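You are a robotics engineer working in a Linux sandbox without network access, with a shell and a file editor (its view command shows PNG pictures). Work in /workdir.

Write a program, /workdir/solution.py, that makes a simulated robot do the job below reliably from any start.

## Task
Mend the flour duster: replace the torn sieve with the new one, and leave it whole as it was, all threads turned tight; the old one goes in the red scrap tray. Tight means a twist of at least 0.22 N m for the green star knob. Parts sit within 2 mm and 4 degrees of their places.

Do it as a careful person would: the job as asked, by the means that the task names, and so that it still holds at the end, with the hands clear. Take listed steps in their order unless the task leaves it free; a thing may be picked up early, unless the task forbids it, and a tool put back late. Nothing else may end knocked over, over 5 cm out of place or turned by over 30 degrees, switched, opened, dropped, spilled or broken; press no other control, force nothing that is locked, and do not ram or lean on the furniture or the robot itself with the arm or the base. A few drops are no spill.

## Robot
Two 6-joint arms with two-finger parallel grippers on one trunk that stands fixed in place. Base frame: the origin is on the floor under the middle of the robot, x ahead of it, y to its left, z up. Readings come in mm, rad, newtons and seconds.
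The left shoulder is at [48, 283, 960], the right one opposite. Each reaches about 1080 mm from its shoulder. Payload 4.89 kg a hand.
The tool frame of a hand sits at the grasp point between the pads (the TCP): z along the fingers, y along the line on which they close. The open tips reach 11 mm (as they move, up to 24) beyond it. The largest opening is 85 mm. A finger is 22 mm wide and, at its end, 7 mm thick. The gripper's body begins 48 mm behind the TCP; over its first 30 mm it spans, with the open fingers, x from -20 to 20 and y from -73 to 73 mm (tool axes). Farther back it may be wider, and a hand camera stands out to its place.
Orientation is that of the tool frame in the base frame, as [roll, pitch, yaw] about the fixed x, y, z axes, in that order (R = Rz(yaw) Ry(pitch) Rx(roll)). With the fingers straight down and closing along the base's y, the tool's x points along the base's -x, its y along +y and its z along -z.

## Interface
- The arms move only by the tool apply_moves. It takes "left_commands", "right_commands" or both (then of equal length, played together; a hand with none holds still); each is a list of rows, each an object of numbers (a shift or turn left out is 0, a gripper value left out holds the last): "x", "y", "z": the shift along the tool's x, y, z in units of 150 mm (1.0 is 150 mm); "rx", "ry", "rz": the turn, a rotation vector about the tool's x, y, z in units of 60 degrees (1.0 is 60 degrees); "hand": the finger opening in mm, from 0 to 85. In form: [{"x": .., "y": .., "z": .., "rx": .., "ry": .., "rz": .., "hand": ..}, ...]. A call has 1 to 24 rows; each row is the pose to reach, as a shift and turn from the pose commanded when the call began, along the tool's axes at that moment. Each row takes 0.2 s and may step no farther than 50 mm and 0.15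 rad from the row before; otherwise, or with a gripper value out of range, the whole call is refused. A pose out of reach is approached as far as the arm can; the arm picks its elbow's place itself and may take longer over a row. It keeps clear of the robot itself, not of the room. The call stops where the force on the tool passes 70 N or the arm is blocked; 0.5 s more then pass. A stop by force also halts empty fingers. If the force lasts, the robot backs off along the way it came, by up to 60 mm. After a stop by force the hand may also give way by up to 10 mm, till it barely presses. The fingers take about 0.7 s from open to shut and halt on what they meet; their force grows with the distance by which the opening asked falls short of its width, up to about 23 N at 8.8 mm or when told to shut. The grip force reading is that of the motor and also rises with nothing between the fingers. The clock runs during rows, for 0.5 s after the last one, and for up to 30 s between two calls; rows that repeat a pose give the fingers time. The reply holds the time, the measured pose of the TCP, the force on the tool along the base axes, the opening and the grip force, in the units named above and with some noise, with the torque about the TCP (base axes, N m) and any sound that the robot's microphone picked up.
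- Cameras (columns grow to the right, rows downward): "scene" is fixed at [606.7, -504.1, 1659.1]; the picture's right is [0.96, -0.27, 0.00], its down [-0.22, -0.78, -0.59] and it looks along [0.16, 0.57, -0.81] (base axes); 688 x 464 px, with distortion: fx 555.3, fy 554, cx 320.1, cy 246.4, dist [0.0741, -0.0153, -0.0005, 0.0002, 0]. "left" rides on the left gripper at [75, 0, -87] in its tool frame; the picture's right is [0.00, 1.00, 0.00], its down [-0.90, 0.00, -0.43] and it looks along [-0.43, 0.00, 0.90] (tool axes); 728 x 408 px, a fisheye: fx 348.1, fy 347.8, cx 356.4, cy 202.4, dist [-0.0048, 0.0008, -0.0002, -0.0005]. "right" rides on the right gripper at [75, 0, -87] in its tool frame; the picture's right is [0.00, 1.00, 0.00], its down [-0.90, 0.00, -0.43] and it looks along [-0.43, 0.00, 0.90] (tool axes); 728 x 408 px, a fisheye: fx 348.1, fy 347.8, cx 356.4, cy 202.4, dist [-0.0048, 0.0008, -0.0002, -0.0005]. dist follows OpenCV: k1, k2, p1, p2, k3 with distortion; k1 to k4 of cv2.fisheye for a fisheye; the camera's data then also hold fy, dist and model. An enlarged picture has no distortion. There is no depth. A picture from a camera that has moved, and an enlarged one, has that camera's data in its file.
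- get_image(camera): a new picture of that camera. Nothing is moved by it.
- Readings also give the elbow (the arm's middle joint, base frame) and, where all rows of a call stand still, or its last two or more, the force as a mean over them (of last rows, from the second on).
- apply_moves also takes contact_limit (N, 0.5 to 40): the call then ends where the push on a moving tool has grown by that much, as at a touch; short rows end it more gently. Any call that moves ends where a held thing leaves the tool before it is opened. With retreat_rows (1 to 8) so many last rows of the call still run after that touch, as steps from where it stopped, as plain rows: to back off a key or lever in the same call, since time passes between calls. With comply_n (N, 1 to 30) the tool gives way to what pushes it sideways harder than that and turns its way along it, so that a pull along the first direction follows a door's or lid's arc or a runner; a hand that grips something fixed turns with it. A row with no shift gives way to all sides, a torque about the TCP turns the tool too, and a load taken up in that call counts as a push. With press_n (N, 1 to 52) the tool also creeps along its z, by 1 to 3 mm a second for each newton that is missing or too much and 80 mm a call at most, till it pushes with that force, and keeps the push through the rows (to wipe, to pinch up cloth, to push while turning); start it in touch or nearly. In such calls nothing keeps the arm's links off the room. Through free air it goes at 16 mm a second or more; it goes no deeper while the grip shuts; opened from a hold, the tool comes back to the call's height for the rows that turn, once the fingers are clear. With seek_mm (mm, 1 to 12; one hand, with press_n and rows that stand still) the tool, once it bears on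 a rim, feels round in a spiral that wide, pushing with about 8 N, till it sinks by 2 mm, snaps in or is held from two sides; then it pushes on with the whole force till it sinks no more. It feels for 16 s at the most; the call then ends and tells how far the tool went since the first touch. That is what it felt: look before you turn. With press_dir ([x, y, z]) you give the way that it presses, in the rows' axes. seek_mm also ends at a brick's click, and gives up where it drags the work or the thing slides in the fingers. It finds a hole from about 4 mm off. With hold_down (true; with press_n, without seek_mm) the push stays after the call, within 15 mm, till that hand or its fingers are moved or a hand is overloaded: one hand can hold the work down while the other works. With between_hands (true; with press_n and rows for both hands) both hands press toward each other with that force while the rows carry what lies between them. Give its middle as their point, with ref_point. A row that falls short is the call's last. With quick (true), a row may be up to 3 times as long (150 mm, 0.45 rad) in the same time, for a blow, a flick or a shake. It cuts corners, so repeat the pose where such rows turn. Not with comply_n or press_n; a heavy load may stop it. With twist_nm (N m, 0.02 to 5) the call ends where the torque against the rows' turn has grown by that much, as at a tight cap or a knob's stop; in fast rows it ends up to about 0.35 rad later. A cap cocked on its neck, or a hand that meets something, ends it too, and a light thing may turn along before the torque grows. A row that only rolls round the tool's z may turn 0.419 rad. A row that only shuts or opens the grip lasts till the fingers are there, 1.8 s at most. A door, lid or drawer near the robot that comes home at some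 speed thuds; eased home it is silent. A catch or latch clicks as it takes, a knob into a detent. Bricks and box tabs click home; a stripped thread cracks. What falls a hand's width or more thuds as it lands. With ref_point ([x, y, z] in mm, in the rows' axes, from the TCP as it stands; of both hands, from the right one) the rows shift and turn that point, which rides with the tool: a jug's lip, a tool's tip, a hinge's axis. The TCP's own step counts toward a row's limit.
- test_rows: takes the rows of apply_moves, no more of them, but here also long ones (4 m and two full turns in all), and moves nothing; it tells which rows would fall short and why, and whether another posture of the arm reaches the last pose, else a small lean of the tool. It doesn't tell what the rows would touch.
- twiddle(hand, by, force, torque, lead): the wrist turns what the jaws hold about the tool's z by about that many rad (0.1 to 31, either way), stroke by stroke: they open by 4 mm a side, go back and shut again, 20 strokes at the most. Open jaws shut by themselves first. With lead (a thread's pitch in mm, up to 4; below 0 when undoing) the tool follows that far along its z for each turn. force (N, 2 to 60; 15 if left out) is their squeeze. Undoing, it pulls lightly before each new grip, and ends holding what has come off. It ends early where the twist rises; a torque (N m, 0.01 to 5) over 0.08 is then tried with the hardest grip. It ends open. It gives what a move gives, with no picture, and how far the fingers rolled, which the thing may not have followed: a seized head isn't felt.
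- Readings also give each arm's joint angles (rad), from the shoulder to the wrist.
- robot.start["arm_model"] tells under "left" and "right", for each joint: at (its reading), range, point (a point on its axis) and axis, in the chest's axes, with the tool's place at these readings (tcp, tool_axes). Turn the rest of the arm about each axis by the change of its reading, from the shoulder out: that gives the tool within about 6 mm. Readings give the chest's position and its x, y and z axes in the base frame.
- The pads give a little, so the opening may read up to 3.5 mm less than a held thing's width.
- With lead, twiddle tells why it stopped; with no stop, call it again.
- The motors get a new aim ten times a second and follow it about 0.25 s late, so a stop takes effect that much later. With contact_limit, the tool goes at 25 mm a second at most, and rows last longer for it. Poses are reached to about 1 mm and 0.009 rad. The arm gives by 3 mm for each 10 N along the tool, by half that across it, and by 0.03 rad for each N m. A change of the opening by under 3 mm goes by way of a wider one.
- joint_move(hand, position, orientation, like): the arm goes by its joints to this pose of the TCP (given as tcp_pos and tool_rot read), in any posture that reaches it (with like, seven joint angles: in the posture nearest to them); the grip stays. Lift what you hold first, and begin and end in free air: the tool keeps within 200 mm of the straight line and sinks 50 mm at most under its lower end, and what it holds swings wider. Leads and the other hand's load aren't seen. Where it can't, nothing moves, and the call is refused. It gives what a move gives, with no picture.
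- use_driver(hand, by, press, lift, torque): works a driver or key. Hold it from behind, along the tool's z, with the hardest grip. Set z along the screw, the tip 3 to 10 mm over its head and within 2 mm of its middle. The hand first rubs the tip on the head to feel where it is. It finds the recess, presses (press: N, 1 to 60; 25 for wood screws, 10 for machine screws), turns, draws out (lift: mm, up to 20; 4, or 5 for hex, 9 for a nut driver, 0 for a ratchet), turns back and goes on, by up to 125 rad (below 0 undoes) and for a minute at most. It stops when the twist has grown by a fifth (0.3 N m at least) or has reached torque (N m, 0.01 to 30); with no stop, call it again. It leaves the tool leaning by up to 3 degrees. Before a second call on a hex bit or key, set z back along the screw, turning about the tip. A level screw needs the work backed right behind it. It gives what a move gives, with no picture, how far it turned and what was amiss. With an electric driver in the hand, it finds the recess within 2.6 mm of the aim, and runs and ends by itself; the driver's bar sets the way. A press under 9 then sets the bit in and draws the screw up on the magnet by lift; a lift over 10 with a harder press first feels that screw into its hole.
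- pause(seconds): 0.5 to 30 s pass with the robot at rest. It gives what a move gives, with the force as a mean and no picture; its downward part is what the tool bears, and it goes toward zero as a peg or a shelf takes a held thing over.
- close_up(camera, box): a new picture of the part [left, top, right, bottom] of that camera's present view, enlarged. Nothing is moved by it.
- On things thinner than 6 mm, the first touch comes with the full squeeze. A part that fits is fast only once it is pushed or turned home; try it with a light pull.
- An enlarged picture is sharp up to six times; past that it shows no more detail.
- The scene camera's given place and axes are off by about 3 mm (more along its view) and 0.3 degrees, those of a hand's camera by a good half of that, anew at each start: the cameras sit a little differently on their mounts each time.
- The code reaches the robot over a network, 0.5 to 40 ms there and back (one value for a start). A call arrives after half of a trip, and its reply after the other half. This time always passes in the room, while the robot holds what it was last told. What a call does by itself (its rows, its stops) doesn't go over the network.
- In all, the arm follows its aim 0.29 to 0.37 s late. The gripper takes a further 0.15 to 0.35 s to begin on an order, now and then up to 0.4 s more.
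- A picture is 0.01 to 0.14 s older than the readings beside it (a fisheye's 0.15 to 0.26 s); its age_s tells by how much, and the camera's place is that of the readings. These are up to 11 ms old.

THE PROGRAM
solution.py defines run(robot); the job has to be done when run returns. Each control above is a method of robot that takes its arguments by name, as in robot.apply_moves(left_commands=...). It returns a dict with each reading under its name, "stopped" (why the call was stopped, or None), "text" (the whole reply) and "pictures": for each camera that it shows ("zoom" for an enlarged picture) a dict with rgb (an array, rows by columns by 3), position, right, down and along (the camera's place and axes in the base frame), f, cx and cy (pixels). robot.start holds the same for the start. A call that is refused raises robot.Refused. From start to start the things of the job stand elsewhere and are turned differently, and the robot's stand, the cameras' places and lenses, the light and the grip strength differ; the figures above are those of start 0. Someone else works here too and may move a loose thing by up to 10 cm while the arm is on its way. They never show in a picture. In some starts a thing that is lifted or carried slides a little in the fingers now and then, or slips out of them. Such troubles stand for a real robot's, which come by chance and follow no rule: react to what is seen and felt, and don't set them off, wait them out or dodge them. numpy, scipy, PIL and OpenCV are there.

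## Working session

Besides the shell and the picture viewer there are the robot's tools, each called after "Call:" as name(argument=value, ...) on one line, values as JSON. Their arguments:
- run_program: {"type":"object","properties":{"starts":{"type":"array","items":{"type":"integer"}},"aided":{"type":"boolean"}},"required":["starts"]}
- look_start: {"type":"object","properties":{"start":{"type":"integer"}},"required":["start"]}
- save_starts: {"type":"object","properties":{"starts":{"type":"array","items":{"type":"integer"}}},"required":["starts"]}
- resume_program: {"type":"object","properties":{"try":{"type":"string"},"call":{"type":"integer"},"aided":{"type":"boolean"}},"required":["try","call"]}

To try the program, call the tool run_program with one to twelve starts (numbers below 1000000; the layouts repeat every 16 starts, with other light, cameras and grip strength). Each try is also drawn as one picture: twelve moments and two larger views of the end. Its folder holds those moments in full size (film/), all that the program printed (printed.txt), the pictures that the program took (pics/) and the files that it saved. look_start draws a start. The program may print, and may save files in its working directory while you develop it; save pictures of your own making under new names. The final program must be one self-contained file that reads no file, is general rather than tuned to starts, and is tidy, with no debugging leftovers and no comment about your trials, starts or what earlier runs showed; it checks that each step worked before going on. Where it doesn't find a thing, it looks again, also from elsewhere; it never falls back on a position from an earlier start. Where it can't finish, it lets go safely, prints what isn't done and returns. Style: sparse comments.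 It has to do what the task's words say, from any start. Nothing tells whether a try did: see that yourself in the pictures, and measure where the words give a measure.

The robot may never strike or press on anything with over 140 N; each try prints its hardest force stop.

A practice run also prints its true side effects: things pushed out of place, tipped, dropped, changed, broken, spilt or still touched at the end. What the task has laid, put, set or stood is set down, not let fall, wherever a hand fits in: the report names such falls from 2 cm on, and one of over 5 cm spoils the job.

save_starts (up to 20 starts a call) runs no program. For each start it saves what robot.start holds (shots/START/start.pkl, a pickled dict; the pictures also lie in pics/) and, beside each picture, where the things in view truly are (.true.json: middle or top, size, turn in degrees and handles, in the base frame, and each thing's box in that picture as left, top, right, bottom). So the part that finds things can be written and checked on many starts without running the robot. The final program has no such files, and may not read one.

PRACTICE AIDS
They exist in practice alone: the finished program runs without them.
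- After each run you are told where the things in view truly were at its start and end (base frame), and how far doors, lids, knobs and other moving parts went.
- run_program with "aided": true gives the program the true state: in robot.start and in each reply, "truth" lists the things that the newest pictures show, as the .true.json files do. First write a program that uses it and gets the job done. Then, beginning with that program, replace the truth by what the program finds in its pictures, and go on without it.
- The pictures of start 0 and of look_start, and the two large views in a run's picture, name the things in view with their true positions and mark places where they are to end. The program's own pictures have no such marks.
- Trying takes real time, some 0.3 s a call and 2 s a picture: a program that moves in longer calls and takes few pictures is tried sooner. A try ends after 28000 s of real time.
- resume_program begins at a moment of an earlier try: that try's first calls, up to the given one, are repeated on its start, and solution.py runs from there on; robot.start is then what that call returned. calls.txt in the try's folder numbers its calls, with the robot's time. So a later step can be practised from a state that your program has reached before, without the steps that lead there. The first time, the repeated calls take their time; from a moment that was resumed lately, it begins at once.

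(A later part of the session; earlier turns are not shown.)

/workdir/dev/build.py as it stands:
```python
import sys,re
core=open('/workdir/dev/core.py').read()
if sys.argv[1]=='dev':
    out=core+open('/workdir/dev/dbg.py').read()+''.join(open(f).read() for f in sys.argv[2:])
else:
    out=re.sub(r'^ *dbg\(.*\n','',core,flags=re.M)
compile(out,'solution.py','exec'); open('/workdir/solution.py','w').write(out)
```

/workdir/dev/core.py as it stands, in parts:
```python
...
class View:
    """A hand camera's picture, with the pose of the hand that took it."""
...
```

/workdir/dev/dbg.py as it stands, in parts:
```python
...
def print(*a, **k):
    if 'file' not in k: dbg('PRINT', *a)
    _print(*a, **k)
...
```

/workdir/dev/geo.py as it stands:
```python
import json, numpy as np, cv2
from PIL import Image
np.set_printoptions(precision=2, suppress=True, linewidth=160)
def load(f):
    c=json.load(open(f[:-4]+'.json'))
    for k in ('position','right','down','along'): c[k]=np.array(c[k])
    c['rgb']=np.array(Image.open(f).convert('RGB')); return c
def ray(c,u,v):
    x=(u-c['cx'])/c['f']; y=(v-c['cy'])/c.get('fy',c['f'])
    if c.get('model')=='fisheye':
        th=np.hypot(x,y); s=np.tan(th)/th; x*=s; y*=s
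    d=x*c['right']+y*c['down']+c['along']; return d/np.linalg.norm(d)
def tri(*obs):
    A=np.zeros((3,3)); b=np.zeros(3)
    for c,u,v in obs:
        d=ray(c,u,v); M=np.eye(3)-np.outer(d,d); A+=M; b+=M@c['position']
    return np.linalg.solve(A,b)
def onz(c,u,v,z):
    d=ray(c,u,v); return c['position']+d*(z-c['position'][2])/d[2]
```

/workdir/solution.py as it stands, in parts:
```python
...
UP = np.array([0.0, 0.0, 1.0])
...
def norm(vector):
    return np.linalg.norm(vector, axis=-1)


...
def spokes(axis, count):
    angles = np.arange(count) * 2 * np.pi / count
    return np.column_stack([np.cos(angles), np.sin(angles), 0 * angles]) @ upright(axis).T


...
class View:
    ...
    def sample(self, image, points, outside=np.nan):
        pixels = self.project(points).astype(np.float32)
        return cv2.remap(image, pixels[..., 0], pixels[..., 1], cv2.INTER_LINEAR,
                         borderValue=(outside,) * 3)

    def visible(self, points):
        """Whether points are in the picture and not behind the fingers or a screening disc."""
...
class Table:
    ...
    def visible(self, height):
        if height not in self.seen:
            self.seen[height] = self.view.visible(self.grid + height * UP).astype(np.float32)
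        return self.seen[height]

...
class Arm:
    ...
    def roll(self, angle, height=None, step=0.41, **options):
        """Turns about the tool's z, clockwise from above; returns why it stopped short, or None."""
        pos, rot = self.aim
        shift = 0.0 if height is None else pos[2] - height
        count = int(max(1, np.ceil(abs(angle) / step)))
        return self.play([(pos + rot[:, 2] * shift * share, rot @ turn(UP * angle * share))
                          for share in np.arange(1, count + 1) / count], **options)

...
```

```bash
cd /workdir && ls runs/018_start5 && tail -40 runs/018_start5/log.txt | cut -c1-220; ls runs/018_start5/pics | tail -12; cat dev/e2.py; cat dev/mont.py; cat /tmp/t1.py
```

```text
calls.txt
film
film.png
log.txt
pics
printed.txt
rec.pkl
solution.py
[274 401]       truth green star knob [843.0, 245.0, 907.0] 1.000 1 [893.0, 921.0]
[275 402]       truth green star knob [843.0, 245.0, 908.0] 1.000 1 [894.0, 921.0]
[276 403]       truth green star knob [843.0, 245.0, 909.0] 1.000 0 [895.0, 922.0]
[277 404]       truth green star knob [843.0, 245.0, 907.0] 1.000 0 [894.0, 921.0]
[278 405]       truth green star knob [843.0, 245.0, 905.0] 1.000 0 [892.0, 919.0]
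[279 406]       truth green star knob [842.0, 245.0, 905.0] 1.000 0 [892.0, 919.0]
[280 410]       truth green star knob [842.0, 246.0, 905.0] 1.000 0 [892.0, 919.0]
[281 411]       truth flour duster [841.0, 251.0, 821.0] -137.000 0 [750.0, 892.0]
[281 411]       truth green star knob [842.0, 246.0, 905.0] 1.000 1 [892.0, 919.0]
[282 415]       truth green star knob [842.0, 246.0, 905.0] 1.000 0 [892.0, 919.0]
[283 416] EXP knob (-2.2, -2.2) [ -2.15  -2.82 144.2 ] 5 [ -2.24  -2.72 142.6 ] 12 [ -2.78  -2.52 142.6 ] sank [ -2.64  -1.05 142.5 ] [-1.3  2.2  5.5] circle [ -2.53  -1.23 142.6 ] sank [ -2.67  -1.14 142.5 ] [0.  2.4 5.
[284 417]       truth green star knob [842.0, 245.0, 913.0] 1.000 0 [899.0, 927.0]
[285 418]       truth green star knob [842.0, 245.0, 913.0] 1.000 0 [899.0, 926.0]
[286 418] gauge knob [0.25 0.04 0.  ] 1.000
[288 422]       truth green star knob [724.0, 387.0, 913.0] 1.000 0 [899.0, 927.0]
[289 423]       truth green star knob [715.0, 396.0, 786.0] 0.000 2 [771.0, 800.0]
[291 424] gauge knob [2.71 4.06 0.01] 0.125
[291 424] gauge again [ 25.11  -5.97 -15.1 ] [ 0. -0.  0.] 0.389
[292 425]       truth green star knob [714.0, 395.0, 773.0] 0.000 2 [758.0, 787.0]
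[293 426]       truth green star knob [714.0, 398.0, 774.0] 0.000 2 [760.0, 788.0]
[294 427]       truth green star knob [715.0, 398.0, 764.0] 0.000 2 [750.0, 778.0]
[294 427] set down knob [714.4  396.5  750.21] True 22.298 [0.5 0.7 1.5]
[294 427] Traceback (most recent call last):
  File "solution.py", line 1010, in run
    try: (globals().get('experiment') or _run)(_Proxy(robot))
         ~~~~~~~~~~~~~~~~~~~~~~~~~~~~~~~~~~~~~^^^^^^^^^^^^^^^
  File "solution.py", line 1065, in experiment
    job.set_down = hook; job.unscrew()
                         ~~~~~~~~~~~^^
  File "solution.py", line 840, in unscrew
    self.set_down(arm, spot)
    ~~~~~~~~~~~~~^^^^^^^^^^^
  File "solution.py", line 1064, in hook
    trials(KNOB, KNOB.seat + 8); real(a, s)
                                 ~~~~^^^^^^
  File "solution.py", line 706, in set_down
    raise Mishap(f'the {part.name} found no level place to rest')
<run_path>.Mishap: the knob found no level place to rest

[294 427] real time 971.224
258_zoom.json
258_zoom.png
276_zoom.json
276_zoom.png
297_zoom.json
297_zoom.png
310_zoom.json
310_zoom.png
325_zoom.json
325_zoom.png
330_zoom.json
330_zoom.png
def experiment(robot):
    job = Job(robot); job.persist(job.find_duster); arm = job.left
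    yaw = lambda: _S['truth']['green star knob']['yaw']
    job.survey(); spot = job.parking(KNOB); job.inspect(KNOB)
    arm.move(arm.aim[0], hand=56)
    arm.servo(job.base + (KNOB.seat + KNOB.grip + 26) * UP, tolerance=1.0)
    arm.feel(job.base[2] + KNOB.seat + KNOB.grip + 4, step=5)
    y0 = yaw(); rel = lambda: (y0 - yaw() + 180) % 360 - 180
    job.regrip_knob(0); out = []
    for i in range(8):
        arm.roll(-0.08); out.append('%d:%.2f' % (rel(), arm.torque[2]))
    dbg('EXP undo', *out)
    arm.roll(-0.4); job.regrip_knob(0.5); out = []
    for i in range(17):
        arm.roll(0.08); t = arm.torque[2]; arm.rest(); out.append('%d:%.2f/%.2f/%.1f' % (rel(), t, arm.torque[2], arm.opening))
        if rel() > 8: break
    dbg('EXP do', *out)
    for nm, step in ((0.13, 0.41), (0.3, 0.04), (0.36, 0.04), (0.3, 0.1), (0.42, 0.04)):
        job.regrip_knob(-1.0); arm.roll(-2.0 if step > 0.3 else -0.9); job.regrip_knob(1.0); w = arm.wrist; a = rel()
        stop = arm.roll(3.3 if step > 0.3 else 0.96 if step < 0.05 else 2.0, step=step, twist_nm=nm)
        if not stop: stop = arm.roll(0.5, step=step, twist_nm=0.1) and 'late'
        t = arm.torque[2]; b = rel(); arm.fingers(56)
        dbg('EXP twist', nm, step, 'from', a, 'to', b, rel(), 'wrist', np.degrees(w - arm.wrist), t, (stop or '')[:18])
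    job.regrip_knob(-1.0); arm.roll(-0.9); arm.fingers(56)
    r = robot.twiddle(hand='left', by=2.0, torque=0.35, lead=1.25); arm.read(r); arm.aim = arm.pos, arm.rot
    dbg('EXP twiddle', rel())
    arm.fingers(56)
    real = job.set_down
    def trials(part, depth):
        job.lift_clear(arm); job.gauge(arm)
        for d in ((0, 0), (0.8, 0), (0, -0.8), (-1.5, 0), (0, 1.5), (1.6, -1.6), (-2.2, -2.2)):
            rot = orient(0); off = np.array([*d, 0.0])
            pos, rot = arm.held.pose(job.base + off + (POST_TOP + 3) * UP, 0.0)
            arm.servo(pos, rot, tolerance=0.5)
            goal = arm.held.pose(job.base + depth * UP, 0.0)[0][2]; out = [arm.held.place() - job.base]
            for how in ('5', '12', 'circle', 'circle'):
                if how == 'circle':
                    p, R = arm.aim; c = np.append(pos[:2], p[2])
                    arm.play([(c + min(i / 4, 1) * 2.0 * np.array([np.cos(i * 0.7), np.sin(i * 0.7), 0]), R) for i in range(14)] + [(c, R)], press_n=6)
                    out += ['sank', arm.held.place() - job.base, arm.force]
                    arm.aim = np.append(pos[:2], arm.pos[2]), rot
                    if arm.pos[2] - goal > 2.5: arm.feel(goal - 4, limit=5, step=2.5)
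                else:
                    arm.feel(goal - 4, limit=float(how), step=2.5)
                out += [how, arm.held.place() - job.base]
                if arm.pos[2] - goal < 2.5: break
            dbg('EXP', part.name, d, *out)
            job.lift_clear(arm); job.gauge(arm)
    def hook(a, s):
        trials(KNOB, KNOB.seat + 8); real(a, s)
    job.set_down = hook; job.unscrew()
    def hook(a, s):
        trials(COVER, COVER.seat)
    job.set_down = hook; job.take_off(COVER)
import sys
from PIL import Image
out=sys.argv[1]; cols=int(sys.argv[2]); w=int(sys.argv[3]); fs=sys.argv[4:]
ims=[Image.open(f).convert('RGB') for f in fs]
ims=[i.resize((w,int(i.height*w/i.width))) for i in ims]
rows=[ims[i:i+cols] for i in range(0,len(ims),cols)]
H=sum(max(i.height for i in r) for r in rows)
M=Image.new('RGB',(w*cols,H)); y=0
for r in rows:
    for j,i in enumerate(r): M.paste(i,(j*w,y))
    y+=max(i.height for i in r)
M.save(out)
import sys,pickle,types,time; sys.path.insert(0,'/workdir'); sys.path.insert(0,'/workdir/dev')
import solution as S, numpy as np, cv2
from solution import *
from geo import load
S._S['log']=sys.stdout
M=np.array([[0,-.9,-.43],[1,0,0],[0,-.43,.9]]); st=pickle.load(open('/workdir/shots/0/start.pkl','rb'))
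p=st['pictures']['left']; R0=Rotation.from_euler('xyz',st['left_tool_rot']).as_matrix()
M=R0.T@np.column_stack([p['right'],p['down'],p['along']]); m=R0.T@(p['position']-st['left_tcp_pos'])
def mk(c,op):
    R=turn(rotvec(np.column_stack([c['right'],c['down'],c['along']])@M.T))
    return View(c,types.SimpleNamespace(pos=c['position']-R@m,rot=R,opening=op,camera_fix=np.zeros(6),name='left'))
if __name__=='__main__':
  ims=[]
  for s in [1,2,3,5,7,9,11,12]:
    o=pickle.load(open(f'/workdir/runs/016_start{s}/cal.pkl','rb')); T=o['truth']
    k=np.array(T['green star knob']['centre']); base=np.r_[k[:2],750]
    v=mk(o['s1'],85); v2=mk(o['s2'],85)
    px,d=v.knob_pixel(); rays=np.column_stack([v.ray(px),-v2.ray(v2.knob_pixel()[0])]); L=np.linalg.lstsq(rays,v2.pos-v.pos,rcond=None)[0]
    print(s,'rough',v.pos+rays[:,0]*L[0]-148*UP-base,d/L[0], 'new',T['new sieve']['centre'],'tray',T['red scrap tray']['top'])
    t0=time.time(); t=Table(v,base); t.tray()
    for p in (NEW,TORN,KNOB,COVER,ROTOR): t.find(p)
    arm=types.SimpleNamespace(shoulder=np.array([60,420,960.])); arm.reaches=lambda a,b: Arm.reaches(arm,a,b)
    print(t.free_spot(COVER,base+[70,200,0],[arm]),time.time()-t0)
    im=v.sample(v.rgb,t.grid,0); im[~v.visible(t.grid)]//=3
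    mat=t.plan('mat')>.5; wood=t.plan('wood')>.5
    im2=im.copy(); im2[mat]=(0,255,0); im2[wood]=(255,0,255)
    ims.append(np.hstack([im,im2]))
    rings = raised(KNOB.rings, KNOB.seat) + raised(COVER.rings[2:], COVER.seat)
    t0=time.time(); print([ '%s %.2f'%(f.foot-base,f.support) for f in (mk(c[0],85).fit(rings,base+[4,-5,5],span=12,depth=12) for c in o['cal'])],time.time()-t0)
  cv2.imwrite('/tmp/m1.png',np.vstack([ims[i] for i in (0,1,3,5,7)])[...,::-1])
```

```bash
cd /workdir && python dev/mont.py /tmp/m.png 2 600 runs/018_start5/pics/325_zoom.png runs/018_start5/pics/330_zoom.png; python - <<'E'
import pickle,numpy as np
r=pickle.load(open('/workdir/runs/018_start5/rec.pkl','rb'))['rec']
for n,name,k,s in r[283:]:
    print(n,name,s.get('left_tcp_pos'),s.get('left_tool_rot'),s.get('left_opening'),s.get('left_finger_force'),s.get('left_wrist_force'),s.get('stopped'))
print(r[-1][3]['text'])
E
cat runs/018_start5/printed.txt | tail -20
```

```text
284 apply_moves [841.2, 244.9, 922.0] [-3.138, 0.0, 3.138] 41.1 30.6 [0.2, 0.4, -0.8] None
285 pause [841.3, 244.9, 921.8] [-3.138, 0.0, 3.138] 41.1 31.2 [-0.2, -0.4, -0.5] None
286 close_up None None None None None None
287 apply_moves [841.3, 244.9, 921.9] [-3.138, 0.0, 3.138] 41.1 30.5 [0.6, 0.1, -0.6] None
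288 apply_moves [722.9, 386.7, 922.1] [-3.138, 0.0, 3.138] 41.1 30.2 [-0.4, -0.1, -0.1] None
289 apply_moves [714.1, 396.5, 816.3] [-3.138, 0.0, 3.138] 41.2 30.6 [0.2, 0.6, -0.6] None
290 pause [714.1, 396.4, 816.3] [-3.138, 0.0, 3.138] 41.2 30.8 [0.0, 0.4, -0.5] None
291 close_up None None None None None None
292 apply_moves [713.9, 395.4, 803.7] [-3.138, 0.0, 3.138] 41.2 30.7 [-1.1, -0.2, -0.6] None
293 apply_moves [713.9, 398.0, 804.7] [3.133, -0.004, -3.137] 41.2 30.9 [-1.0, 0.6, -0.1] None
294 apply_moves [714.5, 398.2, 794.6] [3.137, -0.002, -3.138] 41.2 30.5 [0.5, 0.7, 1.5] stopped in row 4 (left hand): the force on the tool changed by as much as was asked; the commanded pose now lies on the row's line, as far along as the tool got
t: 427.4
left_tcp_pos: [714.5, 398.2, 794.6]
left_tool_rot: [3.137, -0.002, -3.138]
left_wrist_force: [0.5, 0.7, 1.5]
left_wrist_torque: [0.0, 0.03, 0.01]
left_opening: 41.2
left_finger_force: 30.5
left_joint angles: [-0.169, 0.637, 0.0, 1.677, 2.313, 1.578, -0.166]
left_elbow: [311.3, 457.9, 1301.9]
right_tcp_pos: [431.0, -420.1, 1129.6]
right_tool_rot: [-3.141, 0.0, -3.141]
right_wrist_force: [0.1, -0.7, 0.2]
right_wrist_torque: [-0.02, 0.02, -0.02]
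right_opening: 85.1
right_finger_force: 0.1
right_joint angles: [-0.37, -0.351, 0.0, 1.89, 1.539, 1.571, -0.37]
right_elbow: [-73.8, -361.7, 1359.8]
left joints allow a turn about the tool's z of: [2.793, -3.142]
chest position: [-0.1, 0.0, 960.1]
chest axes: [[1.0, 0.0, 0.0], [0.0, 1.0, 0.0], [0.0, 0.0, 1.0]]
stopped in row 4 (left hand): the force on the tool changed by as much as was asked; the commanded pose now lies on the row's line, as far along as the tool got
(_Proxy(robot))
         ~~~~~~~~~~~~~~~~~~~~~~~~~~~~~~~~~~~~~^^^^^^^^^^^^^^^
  File "solution.py", line 1065, in experiment
    job.set_down = hook; job.unscrew()
                         ~~~~~~~~~~~^^
  File "solution.py", line 840, in unscrew
    self.set_down(arm, spot)
    ~~~~~~~~~~~~~^^^^^^^^^^^
  File "solution.py", line 1064, in hook
    trials(KNOB, KNOB.seat + 8); real(a, s)
                                 ~~~~^^^^^^
  File "solution.py", line 706, in set_down
    raise Mishap(f'the {part.name} found no level place to rest')
<run_path>.Mishap: the knob found no level place to rest
```

View /tmp/m.png

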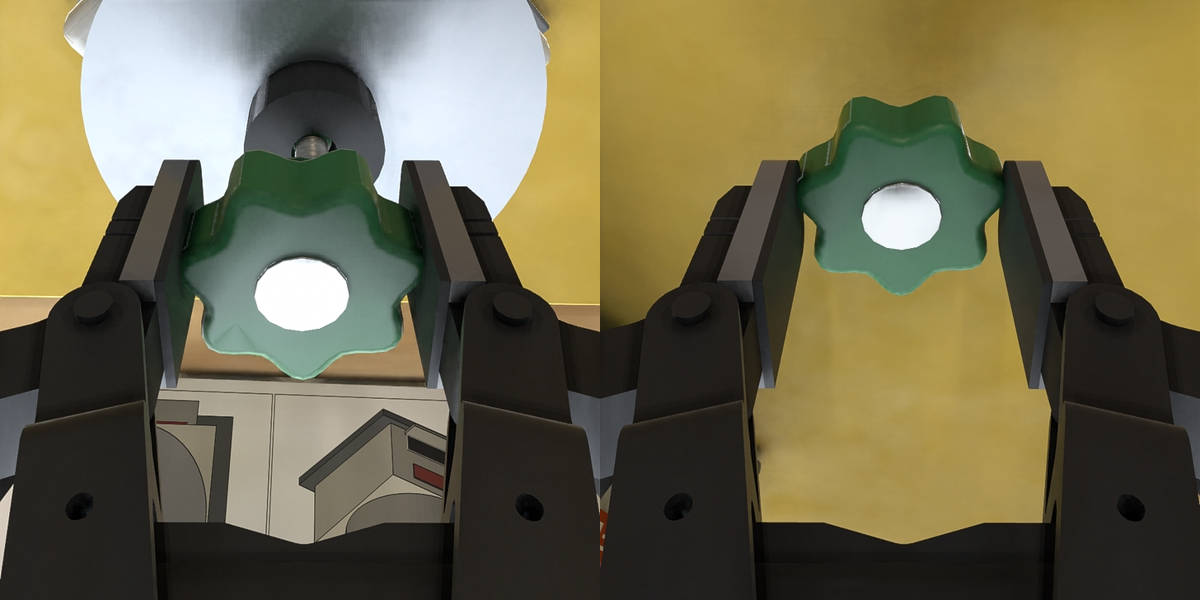

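```bash
cd /workdir && for s in 2 3 5 7; do echo == $s; grep -h "EXP \(twist\|do\|undo\|twiddle\)" runs/018_start$s/log.txt | cut -c1-330; done; grep -h "find rotor\|calibrated\|rotor angle\|tighten\|stroke " runs/017_start9/log.txt | cut -c1-200
```

```text
== 2
[44 53] EXP undo -4:-0.07 -9:-0.04 -13:-0.05 -18:-0.03 -22:-0.02 -27:-0.04 -32:-0.06 -36:-0.05
[78 86] EXP do -54:0.02/0.03/42.2 -50:0.00/0.01/42.2 -45:0.04/0.02/42.2 -41:0.03/-0.01/42.2 -36:0.00/0.01/42.2 -32:0.02/0.03/42.2 -27:0.04/-0.02/42.2 -22:0.04/0.05/42.2 -18:0.04/0.02/42.2 -13:0.01/0.03/42.2 -9:0.00/0.03/42.2 -4:0.08/0.04/42.2 1:0.13/0.05/42.2 5:0.15/0.07/42.2 10:0.21/0.18/42.2
[88 100] EXP twist 0.130 0.410 from -105.000 to -2.000 -3.000 wrist 108.977 -0.100 stopped in row 7 (
[100 118] EXP twist 0.300 0.040 from -54.000 to 8.000 8.000 wrist 61.478 -0.100 late
[110 136] EXP twist 0.360 0.040 from -44.000 to 10.000 10.000 wrist 54.775 -0.080 late
[119 150] EXP twist 0.300 0.100 from -41.000 to 12.000 12.000 wrist 52.598 -0.290 stopped in row 10 
[129 169] EXP twist 0.420 0.040 from -40.000 to 15.000 15.000 wrist 54.889 -0.220 late
[135 191] EXP twiddle 16.000
== 3
[43 52] EXP undo -5:-0.08 -9:-0.03 -14:-0.04 -19:-0.06 -23:-0.05 -27:-0.05 -32:-0.04 -37:-0.04
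[77 84] EXP do -55:0.03/0.07/41.7 -51:0.04/0.00/41.7 -46:0.03/0.01/41.7 -41:0.04/0.01/41.7 -37:0.02/0.00/41.7 -32:0.04/-0.01/41.7 -28:0.05/0.03/41.7 -23:0.04/-0.01/41.7 -18:0.01/0.04/41.7 -14:0.01/0.01/41.7 -9:0.06/0.01/41.7 -5:0.12/0.06/41.7 0:0.12/0.07/41.7 4:0.17/0.11/41.7 9:0.25/0.18/41.7
[86 97] EXP twist 0.130 0.410 from -106.000 to 8.000 8.000 wrist 109.607 -0.230 stopped in row 7 (
[96 116] EXP twist 0.300 0.040 from -44.000 to 10.000 10.000 wrist 53.858 -0.160 stopped in row 24 
[106 134] EXP twist 0.360 0.040 from -41.000 to 13.000 13.000 wrist 54.832 -0.090 late
[115 149] EXP twist 0.300 0.100 from -38.000 to 11.000 11.000 wrist 49.504 -0.320 stopped in row 10 
[126 169] EXP twist 0.420 0.040 from -40.000 to 20.000 20.000 wrist 59.874 -0.380 late
[132 191] EXP twiddle 18.000
== 5
[45 56] EXP undo -4:-0.09 -9:-0.03 -13:0.01 -18:-0.01 -22:-0.02 -27:-0.07 -31:-0.04 -36:-0.05
[79 91] EXP do -55:0.05/0.06/42.0 -50:0.05/0.00/42.0 -45:0.02/0.06/42.0 -41:0.04/-0.04/42.0 -36:0.05/0.04/42.0 -32:0.03/0.03/42.0 -27:0.03/0.05/42.0 -22:0.04/0.01/42.0 -18:0.01/0.01/42.0 -13:0.05/0.02/42.0 -9:0.03/0.02/42.0 -4:0.09/0.07/42.0 0:0.14/0.02/42.0 5:0.18/0.14/42.0 9:0.26/0.16/42.0
[89 105] EXP twist 0.130 0.410 from -106.000 to -2.000 -5.000 wrist 108.977 -0.030 stopped in row 7 (
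[100 124] EXP twist 0.300 0.040 from -56.000 to 5.000 5.000 wrist 60.504 -0.090 late
[110 142] EXP twist 0.360 0.040 from -46.000 to 14.000 14.000 wrist 60.504 -0.140 late
[121 159] EXP twist 0.300 0.100 from -37.000 to 13.000 12.000 wrist 48.988 -0.240 stopped in row 10 
[131 179] EXP twist 0.420 0.040 from -39.000 to 15.000 15.000 wrist 54.660 0.120 late
[137 201] EXP twiddle 14.000
== 7
[46 54] EXP undo -5:-0.09 -9:-0.05 -14:-0.04 -18:-0.03 -23:-0.01 -28:-0.02 -32:-0.02 -37:-0.08
[81 89] EXP do -55:0.05/0.07/42.0 -50:0.08/0.03/42.0 -46:0.03/0.03/42.0 -41:0.05/0.05/42.0 -36:0.05/-0.02/42.0 -32:0.02/0.04/42.0 -27:0.07/0.01/42.0 -22:0.02/0.04/42.0 -18:0.01/0.06/42.0 -13:0.03/-0.01/42.0 -9:0.07/0.05/42.0 -4:0.10/0.09/42.0 0:0.13/0.12/42.0 5:0.14/0.11/42.0 10:0.16/0.13/42.0
[93 106] EXP twist 0.130 0.410 from -105.000 to 13.000 13.000 wrist 109.779 -0.320 stopped in row 7 (
[104 125] EXP twist 0.300 0.040 from -38.000 to 11.000 10.000 wrist 48.472 -0.100 stopped in row 23 
[116 146] EXP twist 0.360 0.040 from -41.000 to 14.000 14.000 wrist 54.717 -0.110 late
[126 160] EXP twist 0.300 0.100 from -37.000 to 11.000 11.000 wrist 47.957 -0.160 stopped in row 10 
[139 181] EXP twist 0.420 0.040 from -41.000 to 20.000 20.000 wrist 60.218 -0.400 late
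[145 202] EXP twiddle 17.000
[25 34] calibrated [830.37 304.62 750.28   1.53  -0.79  -1.34  -2.08  -0.38  -3.36] 0.086
[124 199] rotor angle 15.000
[145 222] rotor angle 15.000
[165 244] rotor angle 15.000
[253 354] find rotor [750.01 528.65 750.28] 0.844
[373 491] stroke 0 None -2.693 [-0.01  0.06  0.03] [2.  2.5 3.1] [  0.03   0.4  154.72]
[379 503] stroke 1 None -2.691 [ 0.02  0.04 -0.02] [2.6 2.4 2.1] [  0.83   0.8  154.92]
[384 514] stroke 2 None -2.695 [-0.05 -0.08  0.05] [-6.1  4.7  1.2] [  0.53   0.4  155.92]
[388 525] stroke 3 None -2.700 [-0.01  0.03  0.06] [2.1 1.8 1.9] [  0.73   0.9  155.62]
[392 535] stroke 4 None -2.697 [-0.03 -0.05  0.1 ] [-0.5  5.   0.5] [  0.63   0.7  155.42]
[397 546] stroke 5 None -2.700 [-0.03  0.02  0.06] [1.4 2.1 2.2] [  0.33   0.6  155.12]
[402 555] stroke 6 stopped in row 10 (left hand): the torque grew by the amount asked; the commanded pose is now the measured one -0.190 [-0.19 -0.11 -0.3 ] [-0.6  0.7 -0.6] [  0.23   0.5  155.62]
[408 562] tighten -0.234 [ 0.44 -0.15  0.35] 41.400
[409 563] tighten -0.309 [-0.34  0.03  0.57] 41.400
```

```bash
cd /workdir && cat > dev/recs.py <<'E'
import pickle, glob, os, sys, types, numpy as np
sys.path.insert(0,'/workdir/dev')
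from geo import load
def pictures(run):
    """log call number -> png path"""
    r=pickle.load(open(f'{run}/rec.pkl','rb'))
    files=sorted(glob.glob(f'{run}/pics/*.png'), key=lambda f:(int(os.path.basename(f).split('_')[0]),f))
    import json
    out={}
    js=[(f,json.load(open(f[:-4]+'.json'))) for f in files]
    used=set()
    for n,name,k,s in r['rec']:
        if name in('get_image','close_up'):
            p=list(s['pictures'].values())[0]
            for f,j in js:
                if f not in used and np.allclose(j['position'],p['position'],atol=0.02) and abs(j['f']-p['f'])<0.5 and ('zoom' in f)==(name=='close_up'):
                    out[n]=f; used.add(f); break
    return r,out
def view(S,run,n,cache={}):
    if run not in cache: cache[run]=pictures(run)
    r,pics=cache[run]
    v=[f for f in r['fits'] if f[0]=='view' and f[1]==n][-1]
    return S.View(load(pics[n]),types.SimpleNamespace(name=v[2],pos=v[3],rot=v[4],opening=v[5],camera_fix=v[6]))
if __name__=='__main__':
    r,p=pictures(sys.argv[1])
    for n in sys.argv[2:] or p: print(n,p[int(n)])
E
cat dev/geo.py | head -30; for s in 0 1 12 9; do n=$(grep "rotor angle" runs/017_start$s/log.txt | head -1 | sed 's/^\[\([0-9]*\).*/\1/'); python dev/recs.py runs/017_start$s $n; done
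```

```text
import json, numpy as np, cv2
from PIL import Image
np.set_printoptions(precision=2, suppress=True, linewidth=160)
def load(f):
    c=json.load(open(f[:-4]+'.json'))
    for k in ('position','right','down','along'): c[k]=np.array(c[k])
    c['rgb']=np.array(Image.open(f).convert('RGB')); return c
def ray(c,u,v):
    x=(u-c['cx'])/c['f']; y=(v-c['cy'])/c.get('fy',c['f'])
    if c.get('model')=='fisheye':
        th=np.hypot(x,y); s=np.tan(th)/th; x*=s; y*=s
    d=x*c['right']+y*c['down']+c['along']; return d/np.linalg.norm(d)
def tri(*obs):
    A=np.zeros((3,3)); b=np.zeros(3)
    for c,u,v in obs:
        d=ray(c,u,v); M=np.eye(3)-np.outer(d,d); A+=M; b+=M@c['position']
    return np.linalg.solve(A,b)
def onz(c,u,v,z):
    d=ray(c,u,v); return c['position']+d*(z-c['position'][2])/d[2]
131 runs/017_start0/pics/159_zoom.png
115 runs/017_start1/pics/142_zoom.png
115 runs/017_start12/pics/142_zoom.png
124 runs/017_start9/pics/151_zoom.png
```

```bash
cd /workdir && python dev/mont.py /tmp/m.png 2 640 runs/017_start0/pics/159_zoom.png runs/017_start1/pics/142_zoom.png runs/017_start12/pics/142_zoom.png runs/017_start9/pics/151_zoom.png
```

```text
(no output)
```

View /tmp/m.png

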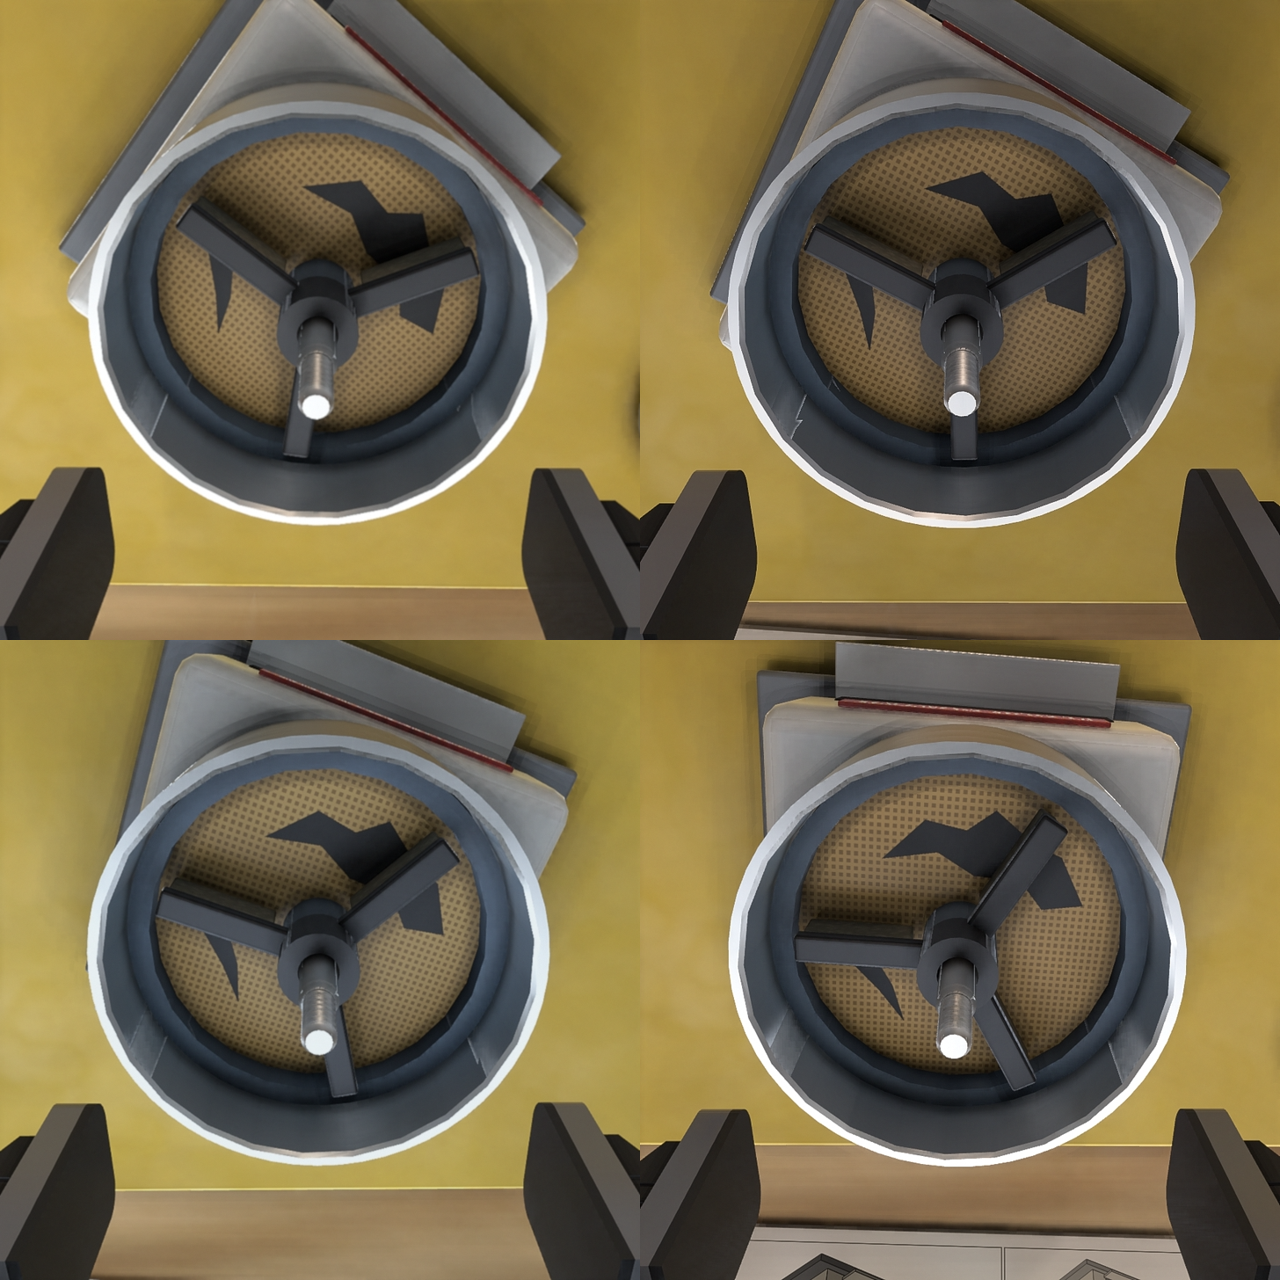

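```bash
cd /workdir && python dev/build.py dev && grep -h "hover rotor\|rotor yaw\|truth.*rotor" runs/017_start9/log.txt | cut -c1-160 | head -30; cat > /tmp/t3.py <<'E'
import sys; sys.path[:0]=['/workdir','/workdir/dev']
import solution as S, numpy as np, cv2, recs
from solution import *
cases=[('runs/017_start0',131,-129),('runs/017_start1',115,-119),('runs/017_start12',115,-110),('runs/017_start9',124,-94)]
ims=[]
for run,n,yaw in cases:
    v=recs.view(S,run,n)
    f=[f for f in recs.view.__defaults__[0][run][0]['fits'] if f[0]=='fit' and f[1]==n][-1]
    foot=f[2][1]; row=[]
    for h in (17,19,21,23):
        tiles=[]
        for k in range(3):
            a=np.radians(yaw+120*k); o=np.array([np.cos(a),np.sin(a),0]); s=np.cross(UP,o)
            P=foot+h*UP+np.arange(10,52,.25)[None,:,None]*o+np.arange(-10,10.1,.25)[:,None,None]*s
            t=v.sample(v.rgb,P,0); t=np.clip(t*1.6,0,255).astype(np.uint8); t[40,::4]=(255,0,0); t[28,::6]=t[52,::6]=(0,255,0); tiles.append(t)
        row.append(np.vstack(tiles))
    ims.append(np.hstack(row))
cv2.imwrite('/tmp/m.png',np.vstack([np.hstack(ims[:2]),np.hstack(ims[2:])])[...,::-1])
E
python /tmp/t3.py
```

```text
[121 196]       truth brush rotor [830.0, 295.0, 837.0] -94.000 0 [821.0, 852.0]
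[134 210]       truth brush rotor [830.0, 295.0, 837.0] -94.000 0 [821.0, 853.0]
[138 214]       truth brush rotor [830.0, 295.0, 837.0] -94.000 0 [821.0, 852.0]
[154 233]       truth brush rotor [830.0, 295.0, 837.0] -94.000 0 [821.0, 853.0]
[157 235]       truth brush rotor [830.0, 296.0, 837.0] -94.000 0 [821.0, 853.0]
[158 236]       truth brush rotor [830.0, 295.0, 837.0] -94.000 0 [821.0, 852.0]
[173 254]       truth brush rotor [830.0, 295.0, 837.0] -94.000 0 [821.0, 853.0]
[176 258]       truth brush rotor [829.0, 295.0, 915.0] -94.000 0 [900.0, 931.0]
[177 261]       truth brush rotor [776.0, 472.0, 917.0] -94.000 0 [901.0, 932.0]
[178 262]       truth brush rotor [759.0, 524.0, 812.0] -94.000 0 [796.0, 827.0]
[179 263]       truth brush rotor [760.0, 524.0, 811.0] -94.000 0 [796.0, 827.0]
[181 264]       truth brush rotor [759.0, 525.0, 799.0] -94.000 0 [783.0, 814.0]
[182 266]       truth brush rotor [757.0, 524.0, 775.0] -94.000 0 [759.0, 791.0]
[183 268]       truth brush rotor [758.0, 526.0, 766.0] -94.000 0 [750.0, 781.0]
[184 269]       truth brush rotor [758.0, 526.0, 765.0] -94.000 0 [750.0, 781.0]
[257 359] hover rotor [758.01 535.58 750.28] [8.01 6.93 0.  ] 0.910
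[263 366]       truth brush rotor [758.0, 525.0, 765.0] -95.000 0 [750.0, 781.0]
[265 367] rotor yaw -0.178
[266 369]       truth brush rotor [757.0, 526.0, 796.0] -95.000 0 [780.0, 811.0]
[267 370]       truth brush rotor [772.0, 473.0, 917.0] -95.000 0 [902.0, 933.0]
[268 372]       truth brush rotor [826.0, 410.0, 915.0] -105.000 0 [900.0, 931.0]
[269 373]       truth brush rotor [826.0, 410.0, 915.0] -105.000 0 [899.0, 931.0]
[271 375]       truth brush rotor [826.0, 294.0, 914.0] -105.000 0 [899.0, 930.0]
[272 376]       truth brush rotor [826.0, 295.0, 915.0] -105.000 0 [899.0, 930.0]
[274 376]       truth brush rotor [827.0, 294.0, 897.0] -105.000 0 [881.0, 912.0]
[275 377]       truth brush rotor [828.0, 296.0, 896.0] -105.000 0 [880.0, 912.0]
[276 378]       truth brush rotor [828.0, 296.0, 896.0] -105.000 0 [881.0, 912.0]
[277 379]       truth brush rotor [827.0, 295.0, 897.0] -105.000 0 [882.0, 913.0]
[278 380]       truth brush rotor [828.0, 296.0, 896.0] -104.000 0 [881.0, 912.0]
[279 383]       truth brush rotor [828.0, 296.0, 871.0] -104.000 0 [855.0, 887.0]
```

View /tmp/m.png

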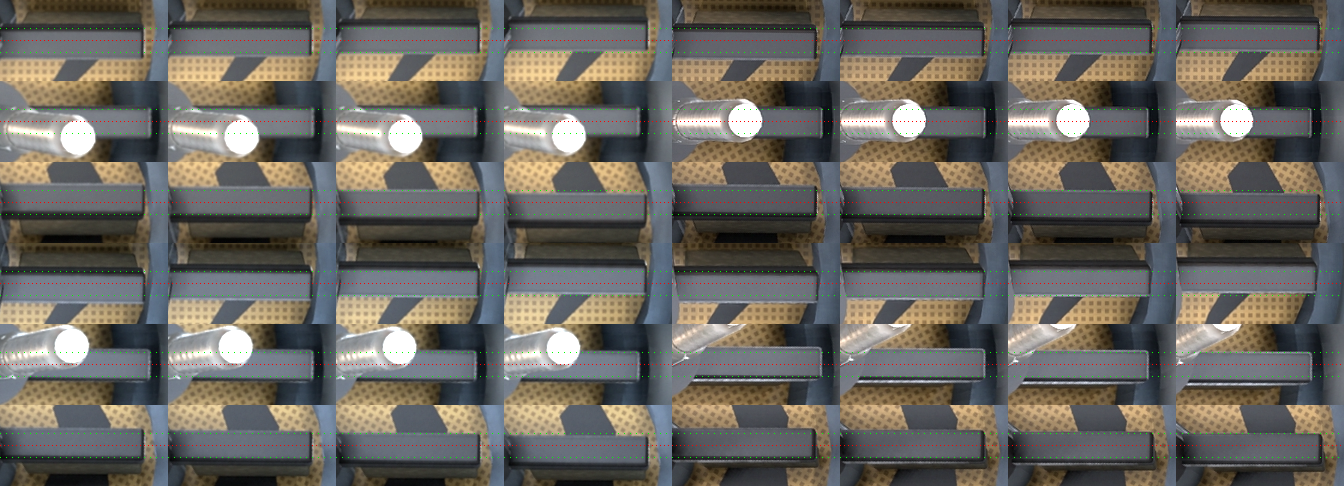

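```bash
cd /workdir && cat > /tmp/t3.py <<'E'
import sys; sys.path[:0]=['/workdir','/workdir/dev']
import solution as S, numpy as np, cv2, recs
from solution import *
cases=[('runs/017_start0',131,-129),('runs/017_start1',115,-119),('runs/017_start12',115,-110),('runs/017_start9',124,-94),('runs/017_start9',257,-94.5)]
def ang(self,foot,h):
        out = spokes(UP, 360)
        points = foot + h * UP + out[:, None] * np.arange(18.0, 44.0)[:, None]
        aside = np.cross(UP, out)[:, None]
        strips = [self.sample(self.tone, points + gap * aside) for gap in (-4.5, -2.2, 2.2, 4.5)]
        left, inner, right = np.minimum(np.nan_to_num(norm(np.diff(strips, axis=0))), 2.0)
        score = ((left + right - 2 * inner) * self.visible(points)).mean(1).reshape(3, -1).sum(0)
        s=gaussian_filter1d(score, 1.5, mode='wrap')
        return s.argmax(), round(float(s.max()),2), round(float(np.roll(s,-s.argmax())[8:-8].max()),2)
for run,n,yaw in cases:
    v=recs.view(S,run,n)
    f=[f for f in recs.view.__defaults__[0][run][0]['fits'] if f[0]=='fit' and f[1]==n][-1]
    foot=f[2][1] if n<200 else f[4][0]
    print(yaw%120,[ang(v,foot,h) for h in (19,20,21,22)])
E
python /tmp/t3.py
```

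```text
111 [(np.int64(111), 3.54, 0.58), (np.int64(111), 4.6, 0.35), (np.int64(111), 4.73, 0.22), (np.int64(111), 4.08, 0.16)]
1 [(np.int64(1), 5.25, 0.62), (np.int64(1), 5.97, 0.68), (np.int64(1), 5.84, 0.76), (np.int64(1), 5.18, 0.63)]
10 [(np.int64(10), 3.72, 0.58), (np.int64(10), 4.58, 0.4), (np.int64(10), 4.94, 0.59), (np.int64(10), 4.2, 0.33)]
26 [(np.int64(26), 5.92, 0.44), (np.int64(26), 6.64, 0.28), (np.int64(26), 6.62, 0.27), (np.int64(26), 5.96, 0.32)]
25.5 [(np.int64(26), 7.25, -0.35), (np.int64(26), 7.43, -0.29), (np.int64(26), 6.59, -0.32), (np.int64(26), 4.52, -0.34)]
```

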